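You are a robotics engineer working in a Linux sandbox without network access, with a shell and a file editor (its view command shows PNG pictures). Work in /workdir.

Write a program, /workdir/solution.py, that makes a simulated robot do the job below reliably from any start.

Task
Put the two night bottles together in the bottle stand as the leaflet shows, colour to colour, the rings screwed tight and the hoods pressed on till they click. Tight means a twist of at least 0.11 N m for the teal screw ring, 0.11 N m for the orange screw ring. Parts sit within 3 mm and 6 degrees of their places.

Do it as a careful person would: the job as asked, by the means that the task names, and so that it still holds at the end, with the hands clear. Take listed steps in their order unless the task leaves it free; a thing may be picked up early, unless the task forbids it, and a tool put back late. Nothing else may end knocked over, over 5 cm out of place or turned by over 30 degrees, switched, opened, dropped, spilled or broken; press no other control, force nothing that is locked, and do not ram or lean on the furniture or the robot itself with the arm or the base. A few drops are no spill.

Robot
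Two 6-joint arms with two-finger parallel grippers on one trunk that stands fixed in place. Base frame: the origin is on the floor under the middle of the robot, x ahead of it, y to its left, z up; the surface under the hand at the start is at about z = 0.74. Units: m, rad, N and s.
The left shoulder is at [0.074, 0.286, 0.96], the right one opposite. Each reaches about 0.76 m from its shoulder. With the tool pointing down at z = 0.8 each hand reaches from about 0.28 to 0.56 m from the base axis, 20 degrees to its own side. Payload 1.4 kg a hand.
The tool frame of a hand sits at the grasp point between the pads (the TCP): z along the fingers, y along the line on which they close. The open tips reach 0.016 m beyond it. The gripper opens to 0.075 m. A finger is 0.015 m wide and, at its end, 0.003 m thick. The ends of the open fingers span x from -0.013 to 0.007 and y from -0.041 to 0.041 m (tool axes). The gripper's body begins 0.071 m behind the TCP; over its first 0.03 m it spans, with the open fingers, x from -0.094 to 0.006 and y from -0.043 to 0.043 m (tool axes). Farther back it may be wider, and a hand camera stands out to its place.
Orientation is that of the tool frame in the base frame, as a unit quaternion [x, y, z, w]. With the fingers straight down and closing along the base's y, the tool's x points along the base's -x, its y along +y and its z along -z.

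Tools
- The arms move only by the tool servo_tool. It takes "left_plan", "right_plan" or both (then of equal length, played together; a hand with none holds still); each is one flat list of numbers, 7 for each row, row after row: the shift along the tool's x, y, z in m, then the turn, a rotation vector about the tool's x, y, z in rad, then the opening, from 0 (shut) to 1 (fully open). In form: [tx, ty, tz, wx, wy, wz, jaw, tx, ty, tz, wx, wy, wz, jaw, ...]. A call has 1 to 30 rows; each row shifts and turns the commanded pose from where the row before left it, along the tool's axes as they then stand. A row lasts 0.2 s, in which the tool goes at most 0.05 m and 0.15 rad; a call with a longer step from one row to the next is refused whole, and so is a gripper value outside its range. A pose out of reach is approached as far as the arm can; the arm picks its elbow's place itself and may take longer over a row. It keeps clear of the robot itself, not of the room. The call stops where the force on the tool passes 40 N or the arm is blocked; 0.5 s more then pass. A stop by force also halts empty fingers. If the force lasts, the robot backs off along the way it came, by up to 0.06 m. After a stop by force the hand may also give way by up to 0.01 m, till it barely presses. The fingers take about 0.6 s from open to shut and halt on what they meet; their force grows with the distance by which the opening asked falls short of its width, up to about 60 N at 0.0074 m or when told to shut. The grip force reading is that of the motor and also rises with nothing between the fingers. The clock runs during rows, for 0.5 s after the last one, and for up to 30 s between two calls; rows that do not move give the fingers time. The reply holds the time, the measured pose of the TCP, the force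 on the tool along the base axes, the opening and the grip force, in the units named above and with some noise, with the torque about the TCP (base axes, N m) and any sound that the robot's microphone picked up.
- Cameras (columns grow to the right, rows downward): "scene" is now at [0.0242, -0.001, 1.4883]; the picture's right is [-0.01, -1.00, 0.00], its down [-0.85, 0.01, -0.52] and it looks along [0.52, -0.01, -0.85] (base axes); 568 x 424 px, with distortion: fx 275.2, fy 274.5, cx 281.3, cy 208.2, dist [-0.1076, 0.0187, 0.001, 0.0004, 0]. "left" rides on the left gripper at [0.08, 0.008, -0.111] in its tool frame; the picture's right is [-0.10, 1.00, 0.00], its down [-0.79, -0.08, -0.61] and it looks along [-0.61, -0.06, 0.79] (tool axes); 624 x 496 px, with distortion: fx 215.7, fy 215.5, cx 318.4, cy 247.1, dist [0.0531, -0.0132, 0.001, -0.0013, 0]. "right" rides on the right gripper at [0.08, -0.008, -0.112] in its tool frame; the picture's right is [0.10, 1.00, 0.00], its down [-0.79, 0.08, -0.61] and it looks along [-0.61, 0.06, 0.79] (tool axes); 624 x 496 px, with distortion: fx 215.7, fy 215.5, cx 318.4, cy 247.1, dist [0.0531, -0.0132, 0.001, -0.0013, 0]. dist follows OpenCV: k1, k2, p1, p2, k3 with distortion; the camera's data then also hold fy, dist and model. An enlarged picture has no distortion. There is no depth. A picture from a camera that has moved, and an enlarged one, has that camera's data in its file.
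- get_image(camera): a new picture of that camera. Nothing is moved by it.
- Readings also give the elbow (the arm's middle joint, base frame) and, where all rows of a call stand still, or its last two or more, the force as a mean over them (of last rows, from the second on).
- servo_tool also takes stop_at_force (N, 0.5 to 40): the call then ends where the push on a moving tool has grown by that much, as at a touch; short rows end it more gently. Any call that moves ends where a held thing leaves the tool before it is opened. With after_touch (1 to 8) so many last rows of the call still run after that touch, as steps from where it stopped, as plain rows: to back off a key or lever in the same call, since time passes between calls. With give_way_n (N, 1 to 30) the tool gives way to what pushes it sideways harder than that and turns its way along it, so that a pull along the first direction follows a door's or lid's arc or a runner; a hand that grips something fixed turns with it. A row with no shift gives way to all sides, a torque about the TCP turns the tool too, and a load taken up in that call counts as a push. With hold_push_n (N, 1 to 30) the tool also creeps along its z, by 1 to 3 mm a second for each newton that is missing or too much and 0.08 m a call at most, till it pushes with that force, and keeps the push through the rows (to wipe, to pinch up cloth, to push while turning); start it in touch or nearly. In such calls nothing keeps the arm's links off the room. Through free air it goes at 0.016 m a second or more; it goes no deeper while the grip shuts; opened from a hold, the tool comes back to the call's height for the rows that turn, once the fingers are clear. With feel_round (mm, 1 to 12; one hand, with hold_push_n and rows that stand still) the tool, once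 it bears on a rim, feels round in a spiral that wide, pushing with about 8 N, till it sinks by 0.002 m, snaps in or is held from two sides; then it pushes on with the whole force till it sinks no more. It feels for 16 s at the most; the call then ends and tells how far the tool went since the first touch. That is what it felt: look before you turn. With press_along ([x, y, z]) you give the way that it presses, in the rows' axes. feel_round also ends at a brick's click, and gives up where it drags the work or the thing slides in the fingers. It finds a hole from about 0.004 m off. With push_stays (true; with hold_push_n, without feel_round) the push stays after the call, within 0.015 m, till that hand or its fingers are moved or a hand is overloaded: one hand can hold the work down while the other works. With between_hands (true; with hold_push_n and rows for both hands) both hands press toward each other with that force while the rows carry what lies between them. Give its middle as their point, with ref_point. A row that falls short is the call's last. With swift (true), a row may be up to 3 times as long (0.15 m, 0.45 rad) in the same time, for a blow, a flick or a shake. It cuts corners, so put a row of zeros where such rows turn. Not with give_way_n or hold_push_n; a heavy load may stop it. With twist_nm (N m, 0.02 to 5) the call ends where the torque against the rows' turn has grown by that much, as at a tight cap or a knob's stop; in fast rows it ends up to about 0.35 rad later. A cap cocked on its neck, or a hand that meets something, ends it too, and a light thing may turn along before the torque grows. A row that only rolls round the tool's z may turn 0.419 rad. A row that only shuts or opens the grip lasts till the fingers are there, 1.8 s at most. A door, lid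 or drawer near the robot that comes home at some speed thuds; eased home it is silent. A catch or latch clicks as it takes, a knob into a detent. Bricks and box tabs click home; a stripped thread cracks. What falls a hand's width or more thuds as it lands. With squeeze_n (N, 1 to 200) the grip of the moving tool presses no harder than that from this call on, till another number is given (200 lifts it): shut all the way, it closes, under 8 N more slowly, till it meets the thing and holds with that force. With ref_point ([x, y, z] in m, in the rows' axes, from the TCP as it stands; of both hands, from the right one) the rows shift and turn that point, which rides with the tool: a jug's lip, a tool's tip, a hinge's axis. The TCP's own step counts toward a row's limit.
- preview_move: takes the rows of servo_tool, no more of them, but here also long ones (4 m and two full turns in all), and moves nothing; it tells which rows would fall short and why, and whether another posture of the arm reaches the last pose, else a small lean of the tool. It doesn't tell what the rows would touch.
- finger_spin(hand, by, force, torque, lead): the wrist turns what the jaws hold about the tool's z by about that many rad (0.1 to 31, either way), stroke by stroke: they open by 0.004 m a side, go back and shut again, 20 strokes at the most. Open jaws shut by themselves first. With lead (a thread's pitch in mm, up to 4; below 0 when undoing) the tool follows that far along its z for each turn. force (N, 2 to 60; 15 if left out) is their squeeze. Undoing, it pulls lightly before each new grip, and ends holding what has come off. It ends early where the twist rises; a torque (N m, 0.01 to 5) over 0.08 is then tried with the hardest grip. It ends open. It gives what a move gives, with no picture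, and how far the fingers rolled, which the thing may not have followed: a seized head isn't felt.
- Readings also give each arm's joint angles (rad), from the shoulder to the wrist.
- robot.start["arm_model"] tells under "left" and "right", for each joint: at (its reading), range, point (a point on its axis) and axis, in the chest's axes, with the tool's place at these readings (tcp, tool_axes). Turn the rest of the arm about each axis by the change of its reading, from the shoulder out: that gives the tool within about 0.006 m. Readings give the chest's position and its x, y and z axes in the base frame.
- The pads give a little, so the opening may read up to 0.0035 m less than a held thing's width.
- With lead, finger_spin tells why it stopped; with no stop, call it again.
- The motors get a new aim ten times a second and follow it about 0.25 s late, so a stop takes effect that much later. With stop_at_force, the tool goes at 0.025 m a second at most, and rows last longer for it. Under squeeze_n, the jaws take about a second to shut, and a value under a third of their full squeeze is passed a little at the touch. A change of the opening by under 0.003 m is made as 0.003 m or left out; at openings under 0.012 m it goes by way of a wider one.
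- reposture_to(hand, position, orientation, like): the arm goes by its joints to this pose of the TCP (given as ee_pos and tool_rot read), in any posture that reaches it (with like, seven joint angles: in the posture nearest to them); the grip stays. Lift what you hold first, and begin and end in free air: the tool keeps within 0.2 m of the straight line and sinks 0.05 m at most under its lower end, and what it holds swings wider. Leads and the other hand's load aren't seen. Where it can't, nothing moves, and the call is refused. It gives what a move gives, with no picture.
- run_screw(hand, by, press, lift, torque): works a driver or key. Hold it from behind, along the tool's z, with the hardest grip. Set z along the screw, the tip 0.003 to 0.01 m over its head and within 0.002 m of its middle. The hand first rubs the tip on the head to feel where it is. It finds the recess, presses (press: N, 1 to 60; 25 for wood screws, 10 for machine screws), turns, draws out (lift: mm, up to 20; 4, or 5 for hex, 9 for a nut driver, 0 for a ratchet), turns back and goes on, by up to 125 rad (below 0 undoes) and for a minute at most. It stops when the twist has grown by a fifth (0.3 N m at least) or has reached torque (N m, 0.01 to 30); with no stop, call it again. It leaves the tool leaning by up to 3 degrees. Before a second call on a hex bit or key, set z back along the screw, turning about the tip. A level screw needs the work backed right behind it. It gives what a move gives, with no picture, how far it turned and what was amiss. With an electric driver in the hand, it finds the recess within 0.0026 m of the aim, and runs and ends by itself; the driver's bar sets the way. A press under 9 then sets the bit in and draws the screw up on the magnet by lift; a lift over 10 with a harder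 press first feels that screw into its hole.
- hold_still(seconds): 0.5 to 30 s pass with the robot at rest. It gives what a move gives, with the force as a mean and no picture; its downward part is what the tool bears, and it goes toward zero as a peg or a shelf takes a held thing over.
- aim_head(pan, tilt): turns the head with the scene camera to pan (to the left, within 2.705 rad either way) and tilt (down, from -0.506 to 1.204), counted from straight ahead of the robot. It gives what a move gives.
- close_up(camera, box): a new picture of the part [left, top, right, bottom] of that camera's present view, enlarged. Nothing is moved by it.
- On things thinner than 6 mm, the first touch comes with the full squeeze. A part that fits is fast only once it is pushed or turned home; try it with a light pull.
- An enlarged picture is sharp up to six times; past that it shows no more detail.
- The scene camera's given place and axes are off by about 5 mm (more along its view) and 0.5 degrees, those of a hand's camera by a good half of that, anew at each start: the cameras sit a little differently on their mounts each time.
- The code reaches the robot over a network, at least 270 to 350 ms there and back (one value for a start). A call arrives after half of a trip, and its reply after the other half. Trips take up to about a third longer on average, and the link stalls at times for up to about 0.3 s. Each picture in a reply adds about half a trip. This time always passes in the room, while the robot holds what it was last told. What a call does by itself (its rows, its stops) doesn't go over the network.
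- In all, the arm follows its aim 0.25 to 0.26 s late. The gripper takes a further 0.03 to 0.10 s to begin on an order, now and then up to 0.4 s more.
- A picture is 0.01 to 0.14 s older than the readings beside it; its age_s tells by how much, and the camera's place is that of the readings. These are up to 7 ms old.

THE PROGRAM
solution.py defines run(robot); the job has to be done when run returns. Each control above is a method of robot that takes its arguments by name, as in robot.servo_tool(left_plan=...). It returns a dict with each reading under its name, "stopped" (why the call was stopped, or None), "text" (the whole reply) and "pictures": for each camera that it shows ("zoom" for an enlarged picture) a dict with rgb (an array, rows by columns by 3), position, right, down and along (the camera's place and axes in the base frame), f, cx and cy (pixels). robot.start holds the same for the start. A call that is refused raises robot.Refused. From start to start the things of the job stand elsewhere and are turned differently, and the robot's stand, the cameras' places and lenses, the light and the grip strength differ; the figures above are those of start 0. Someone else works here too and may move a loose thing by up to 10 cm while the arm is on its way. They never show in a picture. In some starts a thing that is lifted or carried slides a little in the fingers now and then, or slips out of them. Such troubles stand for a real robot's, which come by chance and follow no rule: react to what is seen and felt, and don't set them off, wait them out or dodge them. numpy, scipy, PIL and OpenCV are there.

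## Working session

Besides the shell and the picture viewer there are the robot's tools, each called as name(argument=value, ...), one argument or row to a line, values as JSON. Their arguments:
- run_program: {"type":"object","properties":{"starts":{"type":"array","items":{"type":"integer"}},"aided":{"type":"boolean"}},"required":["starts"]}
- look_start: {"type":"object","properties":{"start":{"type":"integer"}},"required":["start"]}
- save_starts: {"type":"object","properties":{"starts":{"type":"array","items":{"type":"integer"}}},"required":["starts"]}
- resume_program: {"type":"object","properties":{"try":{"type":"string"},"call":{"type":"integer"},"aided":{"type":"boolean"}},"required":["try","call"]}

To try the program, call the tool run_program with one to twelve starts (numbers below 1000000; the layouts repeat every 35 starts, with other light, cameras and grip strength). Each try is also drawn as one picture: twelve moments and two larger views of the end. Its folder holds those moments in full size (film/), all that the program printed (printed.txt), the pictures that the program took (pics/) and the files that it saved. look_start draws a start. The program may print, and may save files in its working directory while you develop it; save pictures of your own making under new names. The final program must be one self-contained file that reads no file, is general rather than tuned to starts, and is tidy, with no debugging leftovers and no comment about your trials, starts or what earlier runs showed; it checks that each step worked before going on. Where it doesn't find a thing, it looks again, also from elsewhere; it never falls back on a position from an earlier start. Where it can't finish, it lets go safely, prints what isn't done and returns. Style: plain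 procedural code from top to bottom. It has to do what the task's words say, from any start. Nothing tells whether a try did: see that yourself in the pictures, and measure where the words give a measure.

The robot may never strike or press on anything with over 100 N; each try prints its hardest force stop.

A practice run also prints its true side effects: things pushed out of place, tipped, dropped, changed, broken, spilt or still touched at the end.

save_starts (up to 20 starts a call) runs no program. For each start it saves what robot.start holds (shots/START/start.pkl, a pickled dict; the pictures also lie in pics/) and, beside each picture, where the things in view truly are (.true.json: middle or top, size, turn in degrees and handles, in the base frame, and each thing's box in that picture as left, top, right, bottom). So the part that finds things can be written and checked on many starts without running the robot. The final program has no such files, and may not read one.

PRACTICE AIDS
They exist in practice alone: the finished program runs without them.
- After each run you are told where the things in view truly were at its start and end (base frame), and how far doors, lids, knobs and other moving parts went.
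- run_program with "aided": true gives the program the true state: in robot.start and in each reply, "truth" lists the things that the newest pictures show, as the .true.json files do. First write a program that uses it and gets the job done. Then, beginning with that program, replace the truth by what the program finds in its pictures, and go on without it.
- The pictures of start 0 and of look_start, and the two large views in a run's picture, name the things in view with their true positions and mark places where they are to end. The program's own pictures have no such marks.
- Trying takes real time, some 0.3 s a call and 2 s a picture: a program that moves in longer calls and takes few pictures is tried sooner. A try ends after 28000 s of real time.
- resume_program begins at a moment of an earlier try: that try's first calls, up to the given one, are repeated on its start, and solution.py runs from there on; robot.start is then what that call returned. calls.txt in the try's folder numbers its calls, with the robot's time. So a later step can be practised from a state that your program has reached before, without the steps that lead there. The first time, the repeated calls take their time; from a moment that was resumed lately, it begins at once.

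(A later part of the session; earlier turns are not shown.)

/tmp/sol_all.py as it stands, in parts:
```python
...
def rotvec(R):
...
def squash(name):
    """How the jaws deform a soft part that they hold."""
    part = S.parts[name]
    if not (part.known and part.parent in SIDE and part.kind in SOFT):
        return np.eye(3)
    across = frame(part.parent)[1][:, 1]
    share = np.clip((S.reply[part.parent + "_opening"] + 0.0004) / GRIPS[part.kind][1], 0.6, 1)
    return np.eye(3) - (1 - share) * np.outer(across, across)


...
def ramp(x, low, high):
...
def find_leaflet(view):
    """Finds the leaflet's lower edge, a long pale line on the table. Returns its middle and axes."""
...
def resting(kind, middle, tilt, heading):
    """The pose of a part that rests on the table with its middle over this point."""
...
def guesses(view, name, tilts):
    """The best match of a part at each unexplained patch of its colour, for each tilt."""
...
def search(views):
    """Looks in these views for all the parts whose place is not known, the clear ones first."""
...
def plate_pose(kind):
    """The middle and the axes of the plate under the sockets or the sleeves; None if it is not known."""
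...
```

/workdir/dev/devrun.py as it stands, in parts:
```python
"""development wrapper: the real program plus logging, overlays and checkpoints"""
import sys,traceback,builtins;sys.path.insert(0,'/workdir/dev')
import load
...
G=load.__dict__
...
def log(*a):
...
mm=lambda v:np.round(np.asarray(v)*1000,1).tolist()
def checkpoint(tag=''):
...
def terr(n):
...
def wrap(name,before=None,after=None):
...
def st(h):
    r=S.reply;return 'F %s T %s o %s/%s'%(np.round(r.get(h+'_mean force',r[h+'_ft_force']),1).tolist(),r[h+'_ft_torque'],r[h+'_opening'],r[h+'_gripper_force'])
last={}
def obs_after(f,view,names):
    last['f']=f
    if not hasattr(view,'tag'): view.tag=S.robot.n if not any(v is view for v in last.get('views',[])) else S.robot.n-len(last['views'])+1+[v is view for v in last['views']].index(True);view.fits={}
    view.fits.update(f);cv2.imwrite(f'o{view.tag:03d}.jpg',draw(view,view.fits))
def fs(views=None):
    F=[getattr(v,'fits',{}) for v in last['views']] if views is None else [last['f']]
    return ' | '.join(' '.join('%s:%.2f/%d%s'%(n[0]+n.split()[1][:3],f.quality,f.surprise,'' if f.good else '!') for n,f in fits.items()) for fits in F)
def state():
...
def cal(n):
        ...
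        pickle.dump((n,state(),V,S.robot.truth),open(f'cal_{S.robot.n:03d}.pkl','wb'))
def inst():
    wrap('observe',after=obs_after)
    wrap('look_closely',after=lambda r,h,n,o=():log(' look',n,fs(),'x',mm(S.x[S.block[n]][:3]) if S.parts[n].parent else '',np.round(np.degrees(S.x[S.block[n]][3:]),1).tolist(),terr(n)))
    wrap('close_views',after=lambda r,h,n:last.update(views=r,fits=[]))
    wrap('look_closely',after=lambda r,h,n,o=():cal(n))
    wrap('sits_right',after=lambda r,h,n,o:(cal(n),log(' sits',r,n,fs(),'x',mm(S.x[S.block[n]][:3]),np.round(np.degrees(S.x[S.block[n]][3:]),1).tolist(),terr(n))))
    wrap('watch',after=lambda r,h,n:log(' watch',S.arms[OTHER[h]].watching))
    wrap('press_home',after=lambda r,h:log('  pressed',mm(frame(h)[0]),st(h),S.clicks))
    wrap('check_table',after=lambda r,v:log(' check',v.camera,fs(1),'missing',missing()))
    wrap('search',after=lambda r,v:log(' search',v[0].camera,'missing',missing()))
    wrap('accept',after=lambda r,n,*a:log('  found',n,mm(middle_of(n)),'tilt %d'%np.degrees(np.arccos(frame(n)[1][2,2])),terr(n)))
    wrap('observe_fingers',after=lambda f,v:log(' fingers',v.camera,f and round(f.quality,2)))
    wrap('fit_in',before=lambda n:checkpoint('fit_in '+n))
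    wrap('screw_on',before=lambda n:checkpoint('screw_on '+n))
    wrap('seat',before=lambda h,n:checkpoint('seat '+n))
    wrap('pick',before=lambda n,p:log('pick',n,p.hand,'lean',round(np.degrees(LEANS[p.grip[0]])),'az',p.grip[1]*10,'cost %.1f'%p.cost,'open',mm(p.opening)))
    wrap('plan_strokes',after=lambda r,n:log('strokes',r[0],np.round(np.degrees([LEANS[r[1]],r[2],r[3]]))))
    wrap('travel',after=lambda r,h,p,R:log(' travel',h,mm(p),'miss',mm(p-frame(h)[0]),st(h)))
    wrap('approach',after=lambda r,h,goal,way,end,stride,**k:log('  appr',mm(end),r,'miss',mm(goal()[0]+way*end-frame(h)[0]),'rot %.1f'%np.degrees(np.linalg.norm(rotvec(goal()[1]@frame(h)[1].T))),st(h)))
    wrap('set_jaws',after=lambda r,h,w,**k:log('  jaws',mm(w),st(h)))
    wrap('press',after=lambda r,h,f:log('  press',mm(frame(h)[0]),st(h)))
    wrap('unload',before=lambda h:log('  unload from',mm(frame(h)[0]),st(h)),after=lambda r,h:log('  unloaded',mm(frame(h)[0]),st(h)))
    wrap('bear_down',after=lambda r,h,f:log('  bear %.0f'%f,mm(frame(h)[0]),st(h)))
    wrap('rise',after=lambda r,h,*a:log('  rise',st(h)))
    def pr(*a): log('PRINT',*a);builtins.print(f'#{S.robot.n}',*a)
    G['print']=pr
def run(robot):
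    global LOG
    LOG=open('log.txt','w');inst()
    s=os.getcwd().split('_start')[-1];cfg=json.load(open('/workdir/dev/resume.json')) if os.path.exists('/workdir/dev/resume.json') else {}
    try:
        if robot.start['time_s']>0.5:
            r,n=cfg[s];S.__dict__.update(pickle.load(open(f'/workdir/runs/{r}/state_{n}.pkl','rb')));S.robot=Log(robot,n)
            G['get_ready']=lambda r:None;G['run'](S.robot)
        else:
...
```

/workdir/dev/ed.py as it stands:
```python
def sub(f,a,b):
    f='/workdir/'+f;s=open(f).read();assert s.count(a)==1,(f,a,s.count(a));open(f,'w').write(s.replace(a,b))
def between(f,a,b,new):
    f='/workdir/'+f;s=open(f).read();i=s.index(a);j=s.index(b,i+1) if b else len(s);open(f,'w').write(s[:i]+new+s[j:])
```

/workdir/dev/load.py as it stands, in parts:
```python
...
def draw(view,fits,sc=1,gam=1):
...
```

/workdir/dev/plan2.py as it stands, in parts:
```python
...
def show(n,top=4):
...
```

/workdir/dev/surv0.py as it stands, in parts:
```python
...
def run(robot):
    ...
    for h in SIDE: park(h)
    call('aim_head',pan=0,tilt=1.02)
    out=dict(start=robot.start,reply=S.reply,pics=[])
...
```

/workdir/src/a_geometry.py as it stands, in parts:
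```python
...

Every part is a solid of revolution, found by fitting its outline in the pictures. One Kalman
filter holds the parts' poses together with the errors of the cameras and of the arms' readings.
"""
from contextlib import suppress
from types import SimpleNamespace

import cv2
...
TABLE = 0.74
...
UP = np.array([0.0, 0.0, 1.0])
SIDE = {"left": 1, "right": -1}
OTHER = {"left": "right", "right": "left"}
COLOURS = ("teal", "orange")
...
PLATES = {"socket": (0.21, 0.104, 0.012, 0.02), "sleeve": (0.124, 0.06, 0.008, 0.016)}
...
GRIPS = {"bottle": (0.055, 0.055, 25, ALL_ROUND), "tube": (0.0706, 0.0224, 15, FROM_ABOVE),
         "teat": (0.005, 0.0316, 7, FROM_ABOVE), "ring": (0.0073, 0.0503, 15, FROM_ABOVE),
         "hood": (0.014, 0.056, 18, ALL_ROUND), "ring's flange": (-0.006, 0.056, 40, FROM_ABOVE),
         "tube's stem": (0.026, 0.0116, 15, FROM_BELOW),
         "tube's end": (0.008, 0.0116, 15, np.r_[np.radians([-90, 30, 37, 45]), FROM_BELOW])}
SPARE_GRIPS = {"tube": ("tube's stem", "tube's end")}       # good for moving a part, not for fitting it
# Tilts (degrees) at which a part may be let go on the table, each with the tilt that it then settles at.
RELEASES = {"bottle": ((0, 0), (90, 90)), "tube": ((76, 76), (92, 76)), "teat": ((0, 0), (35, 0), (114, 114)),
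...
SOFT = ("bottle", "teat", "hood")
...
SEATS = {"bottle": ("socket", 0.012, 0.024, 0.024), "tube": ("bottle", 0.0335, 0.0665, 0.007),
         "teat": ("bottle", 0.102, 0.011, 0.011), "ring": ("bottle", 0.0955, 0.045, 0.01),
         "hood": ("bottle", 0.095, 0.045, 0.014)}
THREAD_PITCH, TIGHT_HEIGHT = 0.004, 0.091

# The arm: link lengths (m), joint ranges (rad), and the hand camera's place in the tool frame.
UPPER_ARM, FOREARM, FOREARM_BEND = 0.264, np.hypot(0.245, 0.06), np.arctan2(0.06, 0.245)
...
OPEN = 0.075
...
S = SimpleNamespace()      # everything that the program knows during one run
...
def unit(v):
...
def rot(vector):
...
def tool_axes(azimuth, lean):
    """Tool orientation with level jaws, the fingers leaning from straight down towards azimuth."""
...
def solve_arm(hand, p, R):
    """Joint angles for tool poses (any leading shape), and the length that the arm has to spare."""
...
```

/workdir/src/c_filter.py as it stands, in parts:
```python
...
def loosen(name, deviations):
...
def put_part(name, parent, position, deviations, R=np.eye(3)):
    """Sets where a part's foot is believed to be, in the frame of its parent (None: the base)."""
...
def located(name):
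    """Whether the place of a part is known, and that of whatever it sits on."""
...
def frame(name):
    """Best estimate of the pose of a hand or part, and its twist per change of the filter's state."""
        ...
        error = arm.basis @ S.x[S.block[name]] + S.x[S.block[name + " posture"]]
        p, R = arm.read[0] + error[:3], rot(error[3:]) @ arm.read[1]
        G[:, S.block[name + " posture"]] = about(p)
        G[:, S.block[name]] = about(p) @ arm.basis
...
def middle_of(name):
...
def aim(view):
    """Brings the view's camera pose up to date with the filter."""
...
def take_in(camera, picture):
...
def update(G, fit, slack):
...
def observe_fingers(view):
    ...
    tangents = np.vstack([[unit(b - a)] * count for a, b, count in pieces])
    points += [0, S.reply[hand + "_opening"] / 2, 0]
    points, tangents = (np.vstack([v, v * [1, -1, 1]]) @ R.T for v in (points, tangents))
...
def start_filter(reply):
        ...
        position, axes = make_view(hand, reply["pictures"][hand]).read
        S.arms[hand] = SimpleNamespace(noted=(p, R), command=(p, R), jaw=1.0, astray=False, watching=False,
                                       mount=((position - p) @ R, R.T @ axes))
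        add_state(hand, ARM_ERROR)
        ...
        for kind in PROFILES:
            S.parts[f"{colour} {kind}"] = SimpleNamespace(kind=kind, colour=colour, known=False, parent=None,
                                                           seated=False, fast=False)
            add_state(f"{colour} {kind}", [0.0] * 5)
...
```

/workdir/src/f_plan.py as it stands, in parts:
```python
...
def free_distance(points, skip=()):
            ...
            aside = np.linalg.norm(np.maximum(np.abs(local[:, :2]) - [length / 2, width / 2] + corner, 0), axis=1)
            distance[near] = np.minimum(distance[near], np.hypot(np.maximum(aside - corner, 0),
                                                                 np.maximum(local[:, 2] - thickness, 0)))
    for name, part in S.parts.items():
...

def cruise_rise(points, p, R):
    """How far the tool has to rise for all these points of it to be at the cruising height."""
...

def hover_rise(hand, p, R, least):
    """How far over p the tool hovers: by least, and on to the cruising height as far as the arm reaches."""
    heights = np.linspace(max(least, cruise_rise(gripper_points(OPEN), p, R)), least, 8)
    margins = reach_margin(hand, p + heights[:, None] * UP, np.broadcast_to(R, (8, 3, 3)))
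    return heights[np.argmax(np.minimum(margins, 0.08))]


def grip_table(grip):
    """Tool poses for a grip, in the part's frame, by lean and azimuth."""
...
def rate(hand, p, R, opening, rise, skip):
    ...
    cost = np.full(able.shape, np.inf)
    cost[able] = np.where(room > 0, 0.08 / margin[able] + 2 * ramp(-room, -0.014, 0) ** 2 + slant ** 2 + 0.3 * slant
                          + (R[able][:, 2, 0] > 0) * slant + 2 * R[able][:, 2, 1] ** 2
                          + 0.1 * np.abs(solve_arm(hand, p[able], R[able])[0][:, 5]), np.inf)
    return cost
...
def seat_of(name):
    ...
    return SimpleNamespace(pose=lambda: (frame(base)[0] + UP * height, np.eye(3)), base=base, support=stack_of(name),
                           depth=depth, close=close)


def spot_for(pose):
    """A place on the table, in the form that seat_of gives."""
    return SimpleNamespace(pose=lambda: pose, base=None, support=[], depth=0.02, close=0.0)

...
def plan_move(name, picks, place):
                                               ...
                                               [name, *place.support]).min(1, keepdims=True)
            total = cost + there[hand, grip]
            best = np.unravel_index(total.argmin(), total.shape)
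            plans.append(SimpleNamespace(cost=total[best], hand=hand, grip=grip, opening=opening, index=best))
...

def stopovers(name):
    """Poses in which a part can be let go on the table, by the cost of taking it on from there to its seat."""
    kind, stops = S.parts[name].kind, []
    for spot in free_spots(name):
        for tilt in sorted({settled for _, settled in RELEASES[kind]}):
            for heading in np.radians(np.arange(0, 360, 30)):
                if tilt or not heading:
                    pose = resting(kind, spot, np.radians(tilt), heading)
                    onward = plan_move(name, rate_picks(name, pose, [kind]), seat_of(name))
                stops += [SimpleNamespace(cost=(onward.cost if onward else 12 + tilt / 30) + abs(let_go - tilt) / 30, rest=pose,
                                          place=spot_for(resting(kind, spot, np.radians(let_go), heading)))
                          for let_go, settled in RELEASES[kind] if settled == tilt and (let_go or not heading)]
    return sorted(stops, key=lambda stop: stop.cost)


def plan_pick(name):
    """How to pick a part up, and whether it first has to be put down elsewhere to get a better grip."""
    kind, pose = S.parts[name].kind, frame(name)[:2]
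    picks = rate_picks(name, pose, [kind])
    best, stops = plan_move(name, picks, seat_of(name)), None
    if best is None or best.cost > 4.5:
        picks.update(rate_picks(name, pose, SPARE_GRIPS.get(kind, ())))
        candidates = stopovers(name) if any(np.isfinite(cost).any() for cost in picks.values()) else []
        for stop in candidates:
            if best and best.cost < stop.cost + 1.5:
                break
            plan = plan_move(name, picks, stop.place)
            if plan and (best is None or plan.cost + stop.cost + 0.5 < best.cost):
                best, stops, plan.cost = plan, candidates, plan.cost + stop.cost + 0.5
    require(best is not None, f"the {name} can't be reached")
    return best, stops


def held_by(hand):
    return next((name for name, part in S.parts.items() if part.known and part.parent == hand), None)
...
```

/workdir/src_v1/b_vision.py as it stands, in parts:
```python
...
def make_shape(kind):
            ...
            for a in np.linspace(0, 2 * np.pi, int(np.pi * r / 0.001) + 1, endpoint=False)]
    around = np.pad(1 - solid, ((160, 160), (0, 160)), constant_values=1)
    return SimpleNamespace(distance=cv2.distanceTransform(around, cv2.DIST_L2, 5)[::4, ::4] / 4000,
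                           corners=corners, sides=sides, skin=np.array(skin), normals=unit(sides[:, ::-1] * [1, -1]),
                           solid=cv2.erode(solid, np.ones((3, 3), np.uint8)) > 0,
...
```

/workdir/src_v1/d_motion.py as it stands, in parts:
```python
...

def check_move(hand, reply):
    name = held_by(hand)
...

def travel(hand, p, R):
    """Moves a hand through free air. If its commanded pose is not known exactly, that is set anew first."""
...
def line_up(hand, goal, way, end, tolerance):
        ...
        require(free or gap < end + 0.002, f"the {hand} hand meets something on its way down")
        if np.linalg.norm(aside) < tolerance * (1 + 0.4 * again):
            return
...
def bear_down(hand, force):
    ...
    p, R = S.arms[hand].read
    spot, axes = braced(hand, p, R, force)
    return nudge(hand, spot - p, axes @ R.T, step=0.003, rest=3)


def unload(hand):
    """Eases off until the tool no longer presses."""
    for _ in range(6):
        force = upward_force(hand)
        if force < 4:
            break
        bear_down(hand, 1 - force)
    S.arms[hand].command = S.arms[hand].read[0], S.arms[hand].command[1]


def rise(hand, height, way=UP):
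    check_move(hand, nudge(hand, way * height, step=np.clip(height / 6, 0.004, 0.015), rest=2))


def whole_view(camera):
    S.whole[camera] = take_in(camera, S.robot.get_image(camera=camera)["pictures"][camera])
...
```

```bash
cd /workdir && cat > src/g_steps.py <<'EOF'


# ---------------------------------------------------------------- keeping track of the parts

def missing():
    return [name for name, part in S.parts.items() if not part.known and part.kind != "sleeve"]


def forget(name):
    """Notes that the place of a part is no longer known, nor that of its twin on the same plate."""
    kind = S.parts[name].kind
    for lost in [f"{colour} {kind}" for colour in COLOURS] if kind in PLATES else [name]:
        S.parts[lost].known, S.parts[lost].parent = False, None


def check_table(view):
    """Takes in the parts on the table and the stand, and forgets those that should show plainly but don't."""
    distances = {name: np.linalg.norm(middle_of(name) - view.p) for name, part in S.parts.items()
                 if located(name) and part.parent not in SIDE}
    for name, fit in observe(view, sorted(distances, key=distances.get)).items():
        plain = fit.share > 0.55 and view.f[0] / distances[name] > 500
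        if plain and fit.quality < 0.25 and S.parts[name].parent is None:
            forget(name)


def survey():
    """Finds the parts with the head's camera, and any that it doesn't show with the hands' cameras."""
    for hand in SIDE:
        park(hand)
    S.leaflet = find_leaflet(whole_view("scene"))
    tiles = [enlarged_view("scene", np.array([0.47, y, TABLE]), 0.27) for y in (0.33, 0, -0.33)]
    for tile in tiles:
        check_table(tile)
    search(tiles)
    for name in S.parts:
        if located(name) and S.parts[name].parent is None and frame(name)[1][2, 2] < 0.95:
            check_table(enlarged_view("scene", middle_of(name), 0.07))
    for hand, side in SIDE.items():
        for x, y, azimuth in ((0.33, 0.42, -0.5), (0.4, 0.2, -0.3), (0.4, 0.0, -0.7), (0.3, 0.1, -1.3)):
            if missing() and held_by(hand) is None:
                travel(hand, np.array([x, y * side, 0.97]), tool_axes(azimuth * side, 0.1))
                search([whole_view(hand)])
        park(hand)
    S.surveyed = True


def look_round(hand):
    """Checks with the hand's camera that the things on the table are still where they were."""
    before = missing()
    check_table(whole_view(hand))
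    lost = [name for name in missing() if name not in before]
    require(not lost, "no longer in the same place: " + ", ".join(lost))


def watch(hand, name):
    """Takes the idle hand to where its camera sees the work on a part across the view of the working hand."""
    eye, work = OTHER[hand], middle_of(name) * [1, 1, 0] + UP * (TABLE + 0.1)
    own = unit(work - aim(S.whole[hand]).p)
    busy = np.vstack([arm_balls(hand, S.arms[hand].joints), placed(moving_points(hand)[::9], *frame(hand)[:2])])
    marks = work + np.array([(x, y, z) for x in (-1, 1) for y in (-1, 1) for z in (-3, -1.5, 0, 1)]) * 0.02
    others = [(SHAPES[part.kind], *frame(other)[:2]) for other, part in S.parts.items()
              if located(other) and np.linalg.norm((middle_of(other) - work)[:2]) > 0.04]
    stations = []
    for bearing, distance in product(SIDE[hand] * np.radians(np.arange(20, 161, 10)), (0.26, 0.33, 0.42)):
        p = work + [-distance * np.cos(bearing), -distance * np.sin(bearing), 0.1]
        for askance, lean in product((0, 0.6 * SIDE[eye], -0.6 * SIDE[eye]), (0.6, 0.3)):
            R = tool_axes(bearing + askance, lean)
            body = np.vstack([arm_balls(eye, solve_arm(eye, p, R)[0]), placed(gripper_points(OPEN)[::9], p, R)])
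            if reach_margin(eye, p, R) > 0.15 and np.linalg.norm(body[:, None] - busy, axis=-1).min() > 0.17 \
                    and free_distance(body[6:]).min() > 0.025:
                camera = p + R @ S.arms[eye].mount[0]
                hidden = np.any([hidden_by(shape, (marks - at) @ axes, (camera - at) @ axes)
                                 for shape, at, axes in others], axis=0)
                across = np.linalg.norm(np.cross(own, unit(work - camera)))
                stations.append((across - distance - hidden.mean() - 0.2 * abs(askance), p, R))
                break
    if stations:
        S.arms[eye].jaw = 1.0
        travel(eye, *max(stations, key=lambda station: station[0])[1:])
        look_round(eye)
        S.arms[eye].watching = True


def close_views(hand, name):
    """Enlarged pictures of a part, from the other hand if it watches, and from the working hand."""
    middle, views = middle_of(name), []
    if S.arms[OTHER[hand]].watching:
        half = (middle[2] - TABLE) / 2
        views.append(enlarged_view(OTHER[hand], middle - UP * (half - 0.02), half + 0.025))
    radius = max(0.055, SHAPES[S.parts[name].kind].height * 0.75)
    return [*views, enlarged_view(hand, middle - UP * 0.01, radius)]


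def freedoms(name, shift, swing):
    """The ways in which a part can move, as changes of its state. In the jaws it moves along the pads only."""
    part, foot = S.parts[name], S.x[S.block[name]][:3]
    if part.parent in SIDE:
        return np.vstack([np.eye(5)[[0, 2]] * shift, np.r_[np.cross([0, 1, 0], foot - [0, 0, 0.01]), 0, 1] * swing])
    a, b = part.R[:, :2].T * GRIPS[part.kind][0]
    return np.vstack([np.eye(3, 5) * shift, np.r_[b, 1, 0] * swing, np.r_[-a, 0, 1] * swing])


def refit(name, views, moves):
    """Fits a part that may have made these moves, from several first guesses. True if it shows in the views."""
    block, before, trials = S.block[name], (S.x, S.P), []
    for spread, offset, handicap in [(0.2, 0, 0), (1, 0, 0.03), *((0.6, move, 0.07) for move in np.r_[moves, -moves])]:
        S.x, S.P = before[0].copy(), before[1].copy()
        S.x[block] += 2 * offset
        S.P[block, block] += spread ** 2 * moves.T @ moves
        for view in views:
            observe(view, [name])
        fits = [fit for fit in (fit_part(view, name) for view in views) if fit]
        score = np.mean([fit.quality - 0.01 * fit.surprise for fit in fits] or [0]) - handicap
        trials.append((score, any(fit.good for fit in fits), S.x, S.P))
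        if len(trials) > 1 and max(trial[0] for trial in trials) > 0.68:
            break
    _, seen, *best = max(trials, key=lambda trial: trial[0])
    S.x, S.P = best if seen else before
    return seen


def look_closely(hand, name, shift, swing, support=()):
    """Fits the support, and a part that may have shifted and swung, in enlarged pictures. True if the part shows."""
    views = close_views(hand, name)
    fits = [fit for view in views for fit in observe(view, support).values()]
    if fits and not any(fit.good for fit in fits):
        forget(support[0])
        raise Setback("the stand is not where it was")
    return refit(name, views, freedoms(name, shift, swing))


def look_for(hand, name, shift, swing, support=()):
    """Looks closely at a part that is not held, and gives it up for lost if it does not show."""
    if not look_closely(hand, name, shift, swing, support):
        forget(name)
        raise Setback(f"the {name} is not where it should be")


# ---------------------------------------------------------------- picking and placing

def go_over(hand, p, R, least):
    """Parks the other hand, takes this one to hover over the pose, and looks round."""
    park(OTHER[hand])
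    travel(hand, p + UP * hover_rise(hand, p, R, least), R)
    look_round(hand)


def close_on(hand, name, grip):
    """Shuts the jaws, and checks by their opening that they have the part."""
    _, width, squeeze, _ = GRIPS[grip]
    set_jaws(hand, 0, rest=6, squeeze_n=squeeze)
    spare = S.reply[hand + "_opening"] - width
    require(-width * (0.3 if grip in SOFT else 0.12) < spare < (0.007 if grip == "ring" else 0.0025),
            f"the jaws did not close on the {name} as they should")


def take_hold(hand, name, grip):
    """Notes that a part now rides with the hand, square between the pads."""
    (p, R, _), (foot, axes, _) = frame(hand), frame(name)
    across, axis = np.array([0.0, 1, 0]), unit(axes[:, 2] @ R * [1, 0, 1])
    put_part(name, hand, (foot - p) @ R * [1, 0, 1], [0.001, 0.0003, 0.001, 0.008, 0.02],
             np.stack([np.cross(across, axis), across, axis], -1))
    S.parts[name].grip = grip


def pick(name, plan):
    hand, below = plan.hand, S.parts[name].parent
    offset, hold = (table[plan.index] for table in grip_table(plan.grip))
    way = way_in(frame(name)[1] @ hold)

    def goal(short=0.0):
        foot, axes, _ = frame(name)
        return foot + axes @ offset + way * short, axes @ hold

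    S.arms[hand].jaw = plan.opening / OPEN
    loosen(name, [0.003, 0.003, 0, 0, 0])
    go_over(hand, *goal(0.045), 0.005)
    require(approach(hand, lambda: goal(0.045), UP, 0, 0.015), f"the fingers meet something over the {name}")
    look_for(hand, name, 0.003, 0.08)
    require(approach(hand, goal, way, 0.022, 0.015), f"the fingers meet something at the {name}")
    look_for(hand, name, 0.002, 0.03)
    approach(hand, goal, way, 0.008, 0.007)
    line_up(hand, goal, way, 0, 0.0013)
    close_on(hand, name, plan.grip)
    take_hold(hand, name, plan.grip)
    rise(hand, hover_rise(hand, *frame(hand)[:2], seat_of(name).depth + 0.01 if below else 0.04))


def carrying_pose(hand, name, foot, axes, spin):
    """The tool pose that has the held part at foot, axes, with the jaws turned by spin about its axis."""
    (p, R, _), (own_foot, own_axes, _) = frame(hand), frame(name)
    across = R[:, 1] @ own_axes
    M = axes @ rot(UP * (spin - np.arctan2(-across[0], across[1]))) @ own_axes.T
    return foot + M @ (p - own_foot), M @ R


def plan_carry(hand, name, place):
    """The best way to hold a part at a place in the present grip: its cost, and the tool's goal as a function."""
    p, R = map(np.array, zip(*(carrying_pose(hand, name, *place.pose(), spin) for spin in AZIMUTHS)))
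    cost = rate(hand, p, R, jaw_widths(S.parts[name].grip)[1], place.depth + 0.015, place.support)
    return SimpleNamespace(cost=cost.min() + place.cost, place=place,
                           goal=lambda: carrying_pose(hand, name, *place.pose(), AZIMUTHS[cost.argmin()]))


def let_go(hand, name):
    """Opens the jaws and lifts the hand clear. Where the part is then has to be found out anew."""
    unload(hand)
    set_jaws(hand, jaw_widths(S.parts[name].grip)[1] + 0.004, rest=4)
    forget(name)
    rise(hand, 0.05, way_in(frame(hand)[1]))


def put_down(name, places=None):
    """Puts a held part down on a free spot of the table, so that it can be picked up in another grip."""
    hand = S.parts[name].parent
    carry = cheapest(plan_carry(hand, name, place) for place in places or stopovers(name))
    require(carry is not None, f"there is no room to put the {name} down")
    go_over(hand, *carry.goal(), 0.035)
    look_closely(hand, name, 0.003, 0.08)
    approach(hand, carry.goal, UP, 0.012, 0.012)
    approach(hand, carry.goal, UP, 0.001, 0.004)
    let_go(hand, name)


def misfit(name):
    """How far a part is off its seat: aside, upwards, and in tilt."""
    foot, axes, _ = frame(name)
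    miss = foot + (axes[:, 2] - UP) * GRIPS[S.parts[name].kind][0] - seat_of(name).pose()[0]
    return np.array([np.linalg.norm(miss[:2]), miss[2], np.arccos(min(1, axes[2, 2]))])


def bring(hand, name, carry):
    """Carries the held part over its seat and lowers it into it."""
    goal, place = carry.goal, carry.place
    go_over(hand, *goal(), place.depth + 0.015)
    watch(hand, name)
    require(look_closely(hand, name, 0.003, 0.08, place.support), f"the {name} does not show in the {hand} hand")
    if place.depth > place.close + 0.02:
        line_up(hand, goal, UP, place.depth + 0.004, 0.003)
    for _ in range(3):
        require(approach(hand, goal, UP, place.close + 0.013, 0.012), f"the {name} meets something on its way down")
        look_closely(hand, name, 0.002, 0.05, place.support)
        line_up(hand, goal, UP, place.close + 0.002, 0.001)
        approach(hand, goal, UP, 0, 0.005, steer=0)
        look_closely(hand, name, 0.002, 0.07, place.support)
        if np.all(misfit(name) < [0.005, 0.0045, 0.2 if S.parts[name].kind == "teat" else 0.09]):
            return
        rise(hand, max(0.01, place.close + 0.022 - misfit(name)[1]))
    raise Setback(f"the {name} does not go down into its place")


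def press_home(hand):
    """Presses the held hood down, harder and harder, till it clicks."""
    set_jaws(hand, 0, squeeze_n=45)
    for _ in range(10):
        if S.clicks or upward_force(hand) > 32:
            break
        bear_down(hand, 5)


def seat(name, carry):
    """Puts a held part in its place on the stand, and looks whether it sits right."""
    part, place = S.parts[name], carry.place
    hand, socket, spot = part.parent, place.support[0], UP * SEATS[part.kind][1]
    loosen(socket, [0.001, 0.001, 0, 0, 0])
    S.clicks = 0
    bring(hand, name, carry)
    if part.kind == "hood":
        press_home(hand)
    let_go(hand, name)
    loosen(socket, [0.0007, 0.0007, 0, 0, 0])
    put_part(name, place.base, spot, [0.0005] * 3 + [0.005] * 2)
    look_for(hand, name, 0.002, 0.09, place.support)
    require(np.all(misfit(name) < [0.003, 0.0025, 0.08]), f"the {name} sits askew")
    require(part.kind != "hood" or S.clicks, f"the {name} did not click")
    part.seated, part.fast = True, part.kind != "ring"
    if part.kind == "teat":
        put_part(name, place.base, spot + S.x[S.block[name]][:3] * [1, 1, 0], [0.0007, 0.0007, 0.0003, 0.005, 0.005])
    else:
        put_part(name, place.base, spot, [0.0003, 0.0003, 0.0002 if part.fast else 0.001, 0.002, 0.002])


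def fit_in(name):
    """Takes a part from wherever it is to its place on the stand, or to where it can be gripped better."""
    part, stops = S.parts[name], None
    if not part.known and part.grip:        # it was lost from the hand, and may have landed on the stand
        put_part(name, seat_of(name).base, UP * SEATS[part.kind][1], [0.002] * 3 + [0.05] * 2)
    require(part.known, f"the {name} is not to be seen")
    if part.parent not in SIDE:
        plan, stops = plan_pick(name)
        pick(name, plan)
    elif part.attempts % 3 == 0:
        stops = stopovers(name)
    carry = plan_carry(part.parent, name, seat_of(name))
    if stops or np.isinf(carry.cost):
        put_down(name, stops)
    else:
        seat(name, carry)


# ---------------------------------------------------------------- screwing

def plan_strokes(name):
    """The hand, the lean and the range of azimuths that turn a ring best."""
    p, R = grip_table("ring's flange")
    p, leans, plans = p + seat_of(name).pose()[0] - UP * 0.002, GRIPS["ring's flange"][3], []
    for hand in SIDE:
        cost = rate(hand, p, R, OPEN, 0.05, [name, *stack_of(name)]) + 12 * (leans[:, None] - 0.2) ** 2
        for lean, start, count in product(range(len(leans)), range(len(AZIMUTHS)), range(5, 19)):
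            worst = cost[lean, (start - np.arange(count + 1)) % len(AZIMUTHS)].max()
            plans.append(SimpleNamespace(cost=worst + 18 / (count - 2), hand=hand, lean=lean, start=AZIMUTHS[start],
                                         sweep=AZIMUTHS[count]))
    best = cheapest(plans)
    require(best is not None, f"the {name} can't be reached for turning")
    return best


def press(hand, force):
    """Presses straight down with this force."""
    bear_down(hand, force - max(upward_force(hand), 0))
    play(hand, [], rest=6, hold_push_n=force, press_along=(-UP @ S.arms[hand].command[1]).tolist())


def screw_on(name):
    """Screws a ring down in strokes. The push keeps the bottle from turning along, and limits the twist."""
    plan, support = plan_strokes(name), stack_of(name)
    hand, (offset, hold) = plan.hand, (table[plan.lean, 0] for table in grip_table("ring's flange"))

    def goal(turned=0.0):
        spin = rot(UP * (plan.start - turned))
        return frame(name)[0] + spin @ offset, spin @ hold

    def turned_so_far():
        across = frame(hand)[1][:, 1]
        return (plan.start - np.arctan2(-across[0], across[1]) + 1) % (2 * np.pi) - 1

    def swing(last, force, **options):
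        """Takes the tool round the ring's axis, from where it is."""
        angles = np.linspace(turned_so_far(), last, int(abs(last - turned_so_far()) / 0.095) + 2)
        poses = [braced(hand, *reading_for(hand, *goal(angle)), force) for angle in angles]
        p = S.arms[hand].command[0]
        if force:
            options.update(turn=0.1, hold_push_n=force, press_along=(-UP @ poses[0][1]).tolist())
        return play(hand, [(p + spot - poses[0][0], axes) for spot, axes in poses[1:]], **options)

    def measure_height():
        loosen(name, [0, 0, 0.001, 0, 0])
        loosen(support[0], [0.0007, 0.0007, 0, 0, 0])
        require(look_closely(hand, name, 0.0005, 0.01, support), f"the {name} does not show on its bottle")
        return S.x[S.block[name]][2]

    S.arms[hand].jaw = 1.0
    go_over(hand, *goal(), 0.05)
    watch(hand, name)
    approach(hand, goal, UP, 0.012, 0.013)
    for _ in range(int(14 / plan.sweep) + 3):
        measure_height()
        line_up(hand, goal, UP, 0, 0.002)
        close_on(hand, name, "ring's flange")
        press(hand, 16)
        reply = swing(plan.sweep - 0.35, 16, rest=0, twist_nm=0.15)
        S.x[S.block[name]][2] -= THREAD_PITCH * turned_so_far() / (2 * np.pi)
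        twist = 0.0
        if "torque" in (reply["stopped"] or ""):
            press(hand, 16)
            twist = swing(turned_so_far() + 0.35, 16, rest=0)[hand + "_ft_torque"][2]
        unload(hand)
        set_jaws(hand, OPEN, rest=3)
        rise(hand, 0.008)
        if twist > 0.17 and measure_height() < TIGHT_HEIGHT + 0.0012:
            S.parts[name].fast = True
            return rise(hand, 0.045)
        check_move(hand, swing(0, 0, rest=4))
    raise Setback(f"the {name} does not get tight")


# ---------------------------------------------------------------- the job

def back_off():
    """Opens a hand that holds no part, and lifts both hands clear of the table."""
    for hand, arm in S.arms.items():
        if arm.jaw == 0:
            unload(hand)
            play(hand, [], rest=6)
            if held_by(hand) and not gripping(hand):
                forget(held_by(hand))
            if not held_by(hand):
                set_jaws(hand, S.reply[hand + "_opening"] + 0.014, rest=3)
        p, R, _ = frame(hand)
        crowded = free_distance(placed(moving_points(hand), p, R)).min() < 0.012
        nudge(hand, UP * hover_rise(hand, p, R, 0.04 * crowded), step=0.012)


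def attempt(step, *arguments):
    """Takes a step. After a setback it says what happened, and gets the hands clear for a new look at the table."""
    try:
        step(*arguments)
    except (Setback, S.robot.Refused) as setback:
        print(setback)
        S.surveyed = False
        back_off()


def get_ready():
    call("aim_head", pan=0.0, tilt=1.02)
    for hand in SIDE:
        park(hand)
        picture = S.robot.close_up(camera=hand, box=[230, 170, 430, 330])["pictures"]["zoom"]
        observe_fingers(take_in(hand, picture))


def share_out(a, b):
    """Tubes and teats have no colour: gives each bottle the one that is easier to bring to it."""
    picks = [rate_picks(name, frame(name)[:2], [S.parts[name].kind]) for name in (a, b)]
    plans = [plan_move(name, source, seat_of(name)) for name in (a, b) for source in picks]
    costs = [plan.cost if plan else 20 for plan in plans]
    if costs[1] + costs[2] < costs[0] + costs[3]:
        S.block[a], S.block[b], S.parts[a].R, S.parts[b].R = S.block[b], S.block[a], S.parts[b].R, S.parts[a].R


def still_to_do():
    """The parts that are not yet fitted, in the leaflet's order."""
    return [f"{colour} {kind}" for kind in SEATS for colour in COLOURS if not S.parts[f"{colour} {kind}"].fast]


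def next_step():
    """Works on one part of the kind whose turn it is: the one that is begun, else the one tried less often."""
    kind = S.parts[still_to_do()[0]].kind
    names = [name for name in still_to_do() if S.parts[name].kind == kind]
    name = min(names, key=lambda name: (S.parts[name].parent is None, S.parts[name].attempts))
    S.parts[name].attempts += 1
    if missing() or not S.surveyed:
        survey()
    require(plate_pose("socket") is not None, "the stand is not to be seen")
    if kind in ("tube", "teat") and len(names) == 2 and all(located(n) and not S.parts[n].parent for n in names):
        share_out(*names)
    if S.parts[name].seated:
        screw_on(name)
    else:
        fit_in(name)


def run(robot):
    cv2.setNumThreads(1)
    S.robot, S.surveyed = robot, False
    start_filter(robot.start)
    attempt(get_ready)
    while still_to_do() and max(S.parts[name].attempts for name in still_to_do()) < MOST_ATTEMPTS:
        attempt(next_step)
    for hand in [*SIDE] * 2:
        if held_by(hand):
            attempt(put_down, held_by(hand))
        attempt(park, hand)
    print("Not done: " + ", ".join(still_to_do()) if still_to_do() else "Both bottles are put together.")
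EOF
cd dev && python3 - <<'EOF'
from ed import *
sub('src/a_geometry.py','from contextlib import suppress\n','from contextlib import suppress\nfrom itertools import product\n')
sub('src/a_geometry.py','THREAD_PITCH, TIGHT_HEIGHT = 0.004, 0.091\n','THREAD_PITCH, TIGHT_HEIGHT = 0.004, 0.091\nMOST_ATTEMPTS = 10                  # at any one part\n')
# signed distances
sub('src/b_vision.py','''    around = np.pad(1 - solid, ((160, 160), (0, 160)), constant_values=1)
    return SimpleNamespace(distance=cv2.distanceTransform(around, cv2.DIST_L2, 5)[::4, ::4] / 4000,
                           corners=corners,''','''    padded = np.pad(solid, ((160, 160), (0, 160)))
    outside, inside = (cv2.distanceTransform(cells, cv2.DIST_L2, 5)[::4, ::4] / 4000 for cells in (1 - padded, padded))
    return SimpleNamespace(distance=outside - inside,
                           corners=corners,''')
sub('src/c_filter.py','jaw=1.0, astray=False, watching=False,\n                                       mount','jaw=1.0, push=0.0, astray=False,\n                                       watching=False, mount')
sub('src/c_filter.py','seated=False, fast=False)','seated=False, fast=False, grip=None, attempts=0)')
between('src/d_motion.py','def check_move','def travel','''def gripping(hand):
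    return S.reply[hand + "_opening"] > 0.004


def check_move(hand, reply):
    require(held_by(hand) is None or gripping(hand), f"the {held_by(hand)} slipped out of the {hand} hand")
    require(reply["stopped"] in (None, "out of reach"), f"the {hand} hand {reply['stopped']}")


''')
sub('src/d_motion.py','''            p, R = arm.read
            break''','''            (p, R), arm.push = arm.read, 0.0
            break''')
sub('src/d_motion.py','''        if np.linalg.norm(aside) < tolerance * (1 + 0.4 * again):''','''        if max(np.linalg.norm(aside), (end - gap) / 2) < tolerance * (1 + 0.4 * again):''')
sub('src/d_motion.py','''    spot, axes = braced(hand, p, R, force)
''','''    spot, axes = braced(hand, p, R, force)
    S.arms[hand].push += force
''')
between('src/d_motion.py','def unload','def rise','''def unload(hand):
    """Eases off until the tool no longer presses."""
    arm = S.arms[hand]
    for _ in range(6):
        force = upward_force(hand)
        if force < 4:
            break
        if arm.push > 1:
            bear_down(hand, -min(arm.push, force - 1))
        else:
            nudge(hand, UP * (force - 1) / 2500, step=0.003, rest=3)
    arm.command, arm.push = (arm.read[0], arm.command[1]), 0.0


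''')
f='src/f_plan.py'
sub(f,'''            distance[near] = np.minimum(distance[near], np.hypot(np.maximum(aside - corner, 0),
                                                                 np.maximum(local[:, 2] - thickness, 0)))''','''            distance[near] = np.minimum(distance[near], np.maximum(aside - corner, local[:, 2] - thickness))''')
between(f,'def cruise_rise','def grip_table','''def hover_rise(hand, p, R, least):
    """How far over p the tool hovers: by least, and on to the cruising height as far as the arm reaches."""
    heights = np.linspace(max(least, CRUISE - p[2] - (moving_points(hand) @ R[2]).min()), least, 8)
    margins = reach_margin(hand, p + heights[:, None] * UP, np.broadcast_to(R, (8, 3, 3)))
    return heights[np.argmax(np.minimum(margins, 0.08))]


''')
sub(f,'''    cost[able] = np.where(room > 0, 0.08 / margin[able] + 2 * ramp(-room, -0.014, 0) ** 2 + slant ** 2 + 0.3 * slant
                          + (R[able][:, 2, 0] > 0) * slant + 2 * R[able][:, 2, 1] ** 2
                          + 0.1 * np.abs(solve_arm(hand, p[able], R[able])[0][:, 5]), np.inf)''','''    tightness = np.where(room > -0.007, 2 * ramp(-room, -0.014, 0) ** 2 + 2000 * np.maximum(-room, 0), np.inf)
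    cost[able] = (tightness + 0.08 / margin[able] + slant * (slant + 0.3 + (R[able][:, 2, 0] > 0))
                  + 2 * R[able][:, 2, 1] ** 2 + 0.1 * np.abs(solve_arm(hand, p[able], R[able])[0][:, 5]))''')
sub(f,'''                           depth=depth, close=close)''','''                           depth=depth, close=close, cost=0.0)''')
sub(f,'''def spot_for(pose):
    """A place on the table, in the form that seat_of gives."""
    return SimpleNamespace(pose=lambda: pose, base=None, support=[], depth=0.02, close=0.0)''','''def spot_for(pose, cost):
    """A place on the table, in the form that seat_of gives, with the cost of the work that is left from there."""
    return SimpleNamespace(pose=lambda: pose, support=[], depth=0.02, cost=cost)''')
sub(f,'''            total = cost + there[hand, grip]
''','''            total = cost + there[hand, grip] + place.cost
''')
between(f,'def stopovers','def held_by','''def stopovers(name):
    """Places where a part can be let go on the table, by the cost of taking it on from there to its seat."""
    kind, stops = S.parts[name].kind, []
    for spot, (tilt, held_tilts) in product(free_spots(name), RELEASES[kind].items()):
        for heading in np.radians(np.arange(0, 360, 30)):
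            if tilt or not heading:
                pose = resting(kind, spot, np.radians(tilt), heading)
                onward = plan_move(name, rate_picks(name, pose, [kind]), seat_of(name))
                cost = onward.cost + 0.5 if onward else 20 + tilt / 30
            stops += [spot_for(resting(kind, spot, np.radians(held), heading), cost + abs(held - tilt) / 30)
                      for held in held_tilts if held or not heading]
    return sorted(stops, key=lambda stop: stop.cost)


def plan_pick(name):
    """How to pick a part up, and where to put it down first if it can't go to its seat in that grip."""
    kind, pose = S.parts[name].kind, frame(name)[:2]
    picks = rate_picks(name, pose, [kind])
    best, stops = plan_move(name, picks, seat_of(name)), None
    if best is None or best.cost > 4.5:
        picks.update(rate_picks(name, pose, SPARE_GRIPS.get(kind, ())))
        least = min(cost.min() for cost in picks.values())
        candidates = stopovers(name) if least + 2 < (best.cost if best else np.inf) else []
        for stop in candidates:
            plan = plan_move(name, picks, stop) if best is None or least + stop.cost + 0.5 < best.cost else None
            if plan and (best is None or plan.cost < best.cost):
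                best, stops = plan, candidates
    require(best is not None, f"the {name} can't be reached")
    return best, stops


''')
between('src/a_geometry.py','# Tilts (degrees) at which','SOFT =','''# Tilts (degrees) at which a part can be left on the table, each with the tilts at which it may be let go for that.
RELEASES = {"bottle": {0: (0,), 90: (90,)}, "tube": {76: (76, 92)}, "teat": {0: (0, 35), 114: (114,)},
            "ring": {0: (0, 45)}, "hood": {0: (0, 25), 92: (92, 110)}}
''')
EOF
time python3 plan1.py 7 26 11 19 9 22 34 5 28 16 12
```

```text
7 2s tbo:l10/0.4 obo:r20/0.7 ttu:r50/16.8 otu:l36/1.5 tte:l20/0.7 ote:l20/0.8 tri:l10/0.5 ori:r36/1.4 tho:l10/0.5 oho:l20/0.7
26 2s tbo:l10/0.5 obo:r28/1.1 ttu:l36/1.6 otu:l43/11.9n tte:l10/0.6 ote:l28/1.0 tri:l20/0.7 ori:r36/1.5 tho:l20/0.7 oho:r36/1.4
11 2s tbo:l0/0.3 obo:r28/1.2 ttu:r36/7.0n otu:l36/1.4 tte:r20/0.7 ote:l28/1.0 tri:l28/1.0 ori:l20/0.7 tho:l10/0.5 oho:r36/1.4
19 7s tbo:l20/0.7 obo:r36/1.4 ttu:r10/0.6 otu:r78/5.1n tte:r20/0.7 ote:l10/0.4 tri:l20/0.9 ori:r20/0.7 tho:l20/0.7 oho:r20/0.7
9 10s tbo:l10/0.5 obo:r36/1.4 ttu:r10/0.6 otu:l115/4.6[tube's end] tte:r10/0.5 ote:l20/0.7 tri:l0/0.4 ori:r28/1.0 tho:l0/0.5 oho:r28/1.1
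22 2s tbo:l10/0.6 obo:r10/0.4 ttu:r78/3.7 otu:l36/1.8 tte:l20/0.8 ote:l0/0.4 tri:l10/0.6 ori:r10/0.7 tho:l20/0.7 oho:r20/0.7
34 2s tbo:l36/1.4 obo:r20/0.7 ttu:l10/0.5 otu:r-30/4.0 tte:l10/0.4 ote:r20/0.7 tri:l10/0.5 ori:r20/0.7 tho:l10/0.5 oho:r50/2.6
5 2s tbo:l10/0.4 obo:r10/0.5 ttu:r28/1.3 otu:l50/2.1 tte:r10/0.5 ote:l20/1.0 tri:l10/0.5 ori:r28/1.1 tho:l20/0.9 oho:r20/0.7
28 2s tbo:l0/0.5 obo:r20/0.8 ttu:r50/3.1 otu:l20/0.8 tte:r10/0.7 ote:l20/0.7 tri:l0/0.3 ori:r28/1.1 tho:l10/0.6 oho:r28/1.0
16 1s tbo:l50/2.4 obo:r28/1.1 ttu:l20/1.0 otu:r28/1.3 tte:l20/0.7 ote:r28/1.1 tri:r20/0.7 ori:r28/1.1 tho:l28/1.1 oho:r28/1.2
12 2s tbo:l28/1.0 obo:r20/0.7 ttu:r10/0.7 otu:l20/1.0 tte:r20/0.7 ote:l20/0.7 tri:l50/3.1 ori:r36/1.4 tho:l10/0.5 oho:l20/0.8
real	0m34.793s
user	1m5.008s
sys	0m1.888s
```

```bash
cd /workdir && grep -h "jaws 0 \|^#[0-9]* pick\|screw_on" runs/024_start[124]/log.txt | awk '{ if ($2=="pick") printf "\n%s %s lean %s:", $3,$4,$7; else if ($2=="CHECKPOINT") printf "\nscrew:"; else printf " %s", $NF }' | sort | uniq | head -50
```

```text
orange bottle lean 20: 0.0511/22.3
orange bottle lean 36: 0.051/21.9
orange bottle lean 36: 0.0517/22.7
orange hood lean 20: 0.0505/13.7 0.0553/46.4
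orange hood lean 20: 0.0505/14.8 0.055/41.4
orange ring lean 20: 0.05/11.4
orange ring lean 20: 0.0503/15.2
orange ring lean 43: 0.0498/10.2
orange teat lean 20: 0.0256/7.0
orange teat lean 28: 0.026/6.5
orange teat lean 43: 0.0293/2.6
orange tube lean 20: 0.0209/13.3
orange tube lean 28: 0.0213/12.6
orange tube lean 36: 0.0213/11.9
screw:
screw: 0.0276/35.8
screw: 0.0368/35.0
screw: 0.0486/36.4
screw: 0.0486/39.5 0.0486/38.7 0.0486/39.2 0.0486/39.5
screw: 0.0491/36.2 0.0496/36.7 0.0281/28.1
screw: 0.0491/36.8 0.0484/36.6 0.0484/36.9 0.0476/33.4 0.049/37.0
screw: 0.0496/39.4
screw: 0.0497/36.9 0.0378/27.1
screw: 0.05/34.0 0.0492/35.3 0.0496/35.5
screw: 0.05/34.9 0.0498/35.5 0.0486/35.6
teal bottle lean 10: 0.0515/22.1
teal bottle lean 10: 0.0519/21.8
teal bottle lean 36: 0.0522/21.9
teal hood lean 10: 0.0502/12.6 0.0547/46.1
teal hood lean 10: 0.0504/14.7 0.0549/41.0
teal ring lean 10: 0.0498/15.0
teal ring lean 10: 0.0505/9.6
teal ring lean 20: 0.0503/12.4
teal teat lean 10: 0.0265/6.1
teal teat lean 20: 0.0251/8.7
teal teat lean 43: 0.026/6.7
teal tube lean 20: 0.021/11.8
teal tube lean 20: 0.0211/12.5
teal tube lean 28: 0.0209/14.5
```

```bash
cd /workdir/dev && python3 - <<'EOF'
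from ed import *
f='src/g_steps.py'
sub(f,'''        plain = fit.share > 0.55 and view.f[0] / distances[name] > 500
        if plain and fit.quality < 0.25 and S.parts[name].parent is None:
            forget(name)
''','''        part = S.parts[name]
        plain = fit.share > 0.55 and view.f[0] / distances[name] > 500
        if plain and fit.quality < 0.25 and part.parent is None and (view.camera == "scene" or part.doubts < 2):
            part.doubts += 1
            forget(name)
''')
sub('src/c_filter.py','grip=None, attempts=0)','grip=None, attempts=0, doubts=0)')
sub(f,'0.3 if grip in SOFT','0.28 if grip in SOFT')
between(f,'def let_go','def put_down','''def misfit(name):
    """How far a part is off its seat: aside, upwards, and in tilt."""
    foot, axes, _ = frame(name)
    miss = foot + (axes[:, 2] - UP) * GRIPS[S.parts[name].kind][0] - seat_of(name).pose()[0]
    return np.array([np.linalg.norm(miss[:2]), miss[2], np.arccos(min(1, axes[2, 2]))])


def lose_hold(name):
    """Notes that a part has left the hand. If it was over its seat, that is where it is looked for first."""
    base = seat_of(name).base
    over_seat = located(base) and misfit(name)[0] < 0.02
    forget(name)
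    if over_seat:
        put_part(name, base, UP * SEATS[S.parts[name].kind][1], [0.0005] * 3 + [0.005] * 2)


def let_go(hand, name):
    """Opens the jaws and lifts the hand clear."""
    unload(hand)
    set_jaws(hand, jaw_widths(S.parts[name].grip)[1] + 0.004, rest=4)
    lose_hold(name)
    rise(hand, 0.05, way_in(frame(hand)[1]))


''')
s=open('/workdir/'+f).read();i=s.rindex('def misfit');j=s.index('def bring');open('/workdir/'+f,'w').write(s[:i]+s[j:])
sub(f,'''    put_part(name, place.base, spot, [0.0005] * 3 + [0.005] * 2)
''','')
sub(f,'''    if not part.known and part.grip:        # it was lost from the hand, and may have landed on the stand
        put_part(name, seat_of(name).base, UP * SEATS[part.kind][1], [0.002] * 3 + [0.05] * 2)
''','')
sub(f,'forget(held_by(hand))','lose_hold(held_by(hand))')
between('dev/devrun.py','def inst','def run','''def inst():
    wrap('observe',after=obs_after)
    wrap('close_views',after=lambda r,h,n:last.update(views=r,fits=[]))
    def looked(r,h,n,*a):
        for v in last['views']:
            f=fit_part(v,n)
            if f and hasattr(v,'fits'): v.fits[n]=f
            if hasattr(v,'fits'): cv2.imwrite(f'o{v.tag:03d}.jpg',draw(v,v.fits))
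        log(' look',r,n,fs(),'x',mm(S.x[S.block[n]][:3]) if S.parts[n].parent else '',np.round(np.degrees(S.x[S.block[n]][3:]),1).tolist(),terr(n));cal(n)
    wrap('look_closely',after=looked)
    wrap('refit',before=lambda *a:last.update(quiet=1),after=lambda *a:last.update(quiet=0))
    wrap('watch',after=lambda r,h,n:log(' watch',S.arms[OTHER[h]].watching))
    wrap('press_home',after=lambda r,h:log('  pressed',mm(frame(h)[0]),st(h),S.clicks))
    wrap('check_table',after=lambda r,v:log(' check',v.camera,fs(1),'missing',missing() if len(missing())<12 else 'all'))
    wrap('search',after=lambda r,v:log(' search',v[0].camera,'missing',missing()))
    wrap('accept',after=lambda r,n,*a:log('  found',n,mm(middle_of(n)),'tilt %d'%np.degrees(np.arccos(frame(n)[1][2,2])),terr(n)))
    wrap('observe_fingers',after=lambda f,v:log(' fingers',v.camera,f and round(f.quality,2)))
    wrap('next_step',before=lambda:checkpoint('next '+still_to_do()[0]))
    wrap('seat',before=lambda n,c:log('seat',n,'cost %.1f'%c.cost))
    wrap('put_down',before=lambda n,*a:log('put_down',n))
    wrap('pick',before=lambda n,p:log('pick',n,p.hand,p.grip,'lean',round(np.degrees(GRIPS[p.grip][3][p.index[0]])),'az',p.index[1]*10,'cost %.1f'%p.cost,'open',mm(p.opening)))
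    wrap('plan_strokes',after=lambda r,n:log('strokes',n,r.hand,np.round(np.degrees([GRIPS['ring'][3][r.lean],r.start,r.sweep]))))
    wrap('travel',after=lambda r,h,p,R:log(' travel',h,mm(p),'miss',mm(p-frame(h)[0]),st(h)))
    wrap('approach',after=lambda r,h,goal,way,end,stride,**k:log('  appr',mm(end),r,'miss',mm(goal()[0]+way*end-frame(h)[0]),'rot %.1f'%np.degrees(np.linalg.norm(rotvec(goal()[1]@frame(h)[1].T))),st(h)))
    wrap('set_jaws',after=lambda r,h,w,**k:log('  jaws',mm(w),st(h)))
    wrap('press',after=lambda r,h,f:log('  press',mm(frame(h)[0]),st(h)))
    wrap('unload',before=lambda h:log('  unload from',mm(frame(h)[0]),st(h)),after=lambda r,h:log('  unloaded',mm(frame(h)[0]),st(h)))
    wrap('bear_down',after=lambda r,h,f:log('  bear %.0f'%f,mm(frame(h)[0]),st(h)))
    wrap('rise',after=lambda r,h,*a:log('  rise',st(h)))
    def pr(*a): log('PRINT',*a);builtins.print(f'#{S.robot.n}',*a)
    G['print']=pr
''')
between('dev/devrun.py','def obs_after','def fs','''def obs_after(f,view,names):
    last['f']=f
    if not hasattr(view,'tag'): view.tag=S.robot.n if not any(v is view for v in last.get('views',[])) else S.robot.n-len(last['views'])+1+[v is view for v in last['views']].index(True);view.fits={}
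    view.fits.update(f)
    if not last.get('quiet'): cv2.imwrite(f'o{view.tag:03d}.jpg',draw(view,view.fits))
''')
sub('dev/devrun.py',"G['get_ready']=lambda r:None;G['run'](S.robot)","sv=S.surveyed;G['start_filter']=lambda r:None;G['get_ready']=lambda:setattr(S,'surveyed',sv);G['run'](S.robot)")
EOF
python3 -c "import devrun" && python3 -m pyflakes /tmp/sol_all.py 2>&1 | head; cat ../solution.py
```

```text
python3.13: No module named pyflakes
import sys; sys.path.insert(0,'/workdir/dev')
from devrun import run
```

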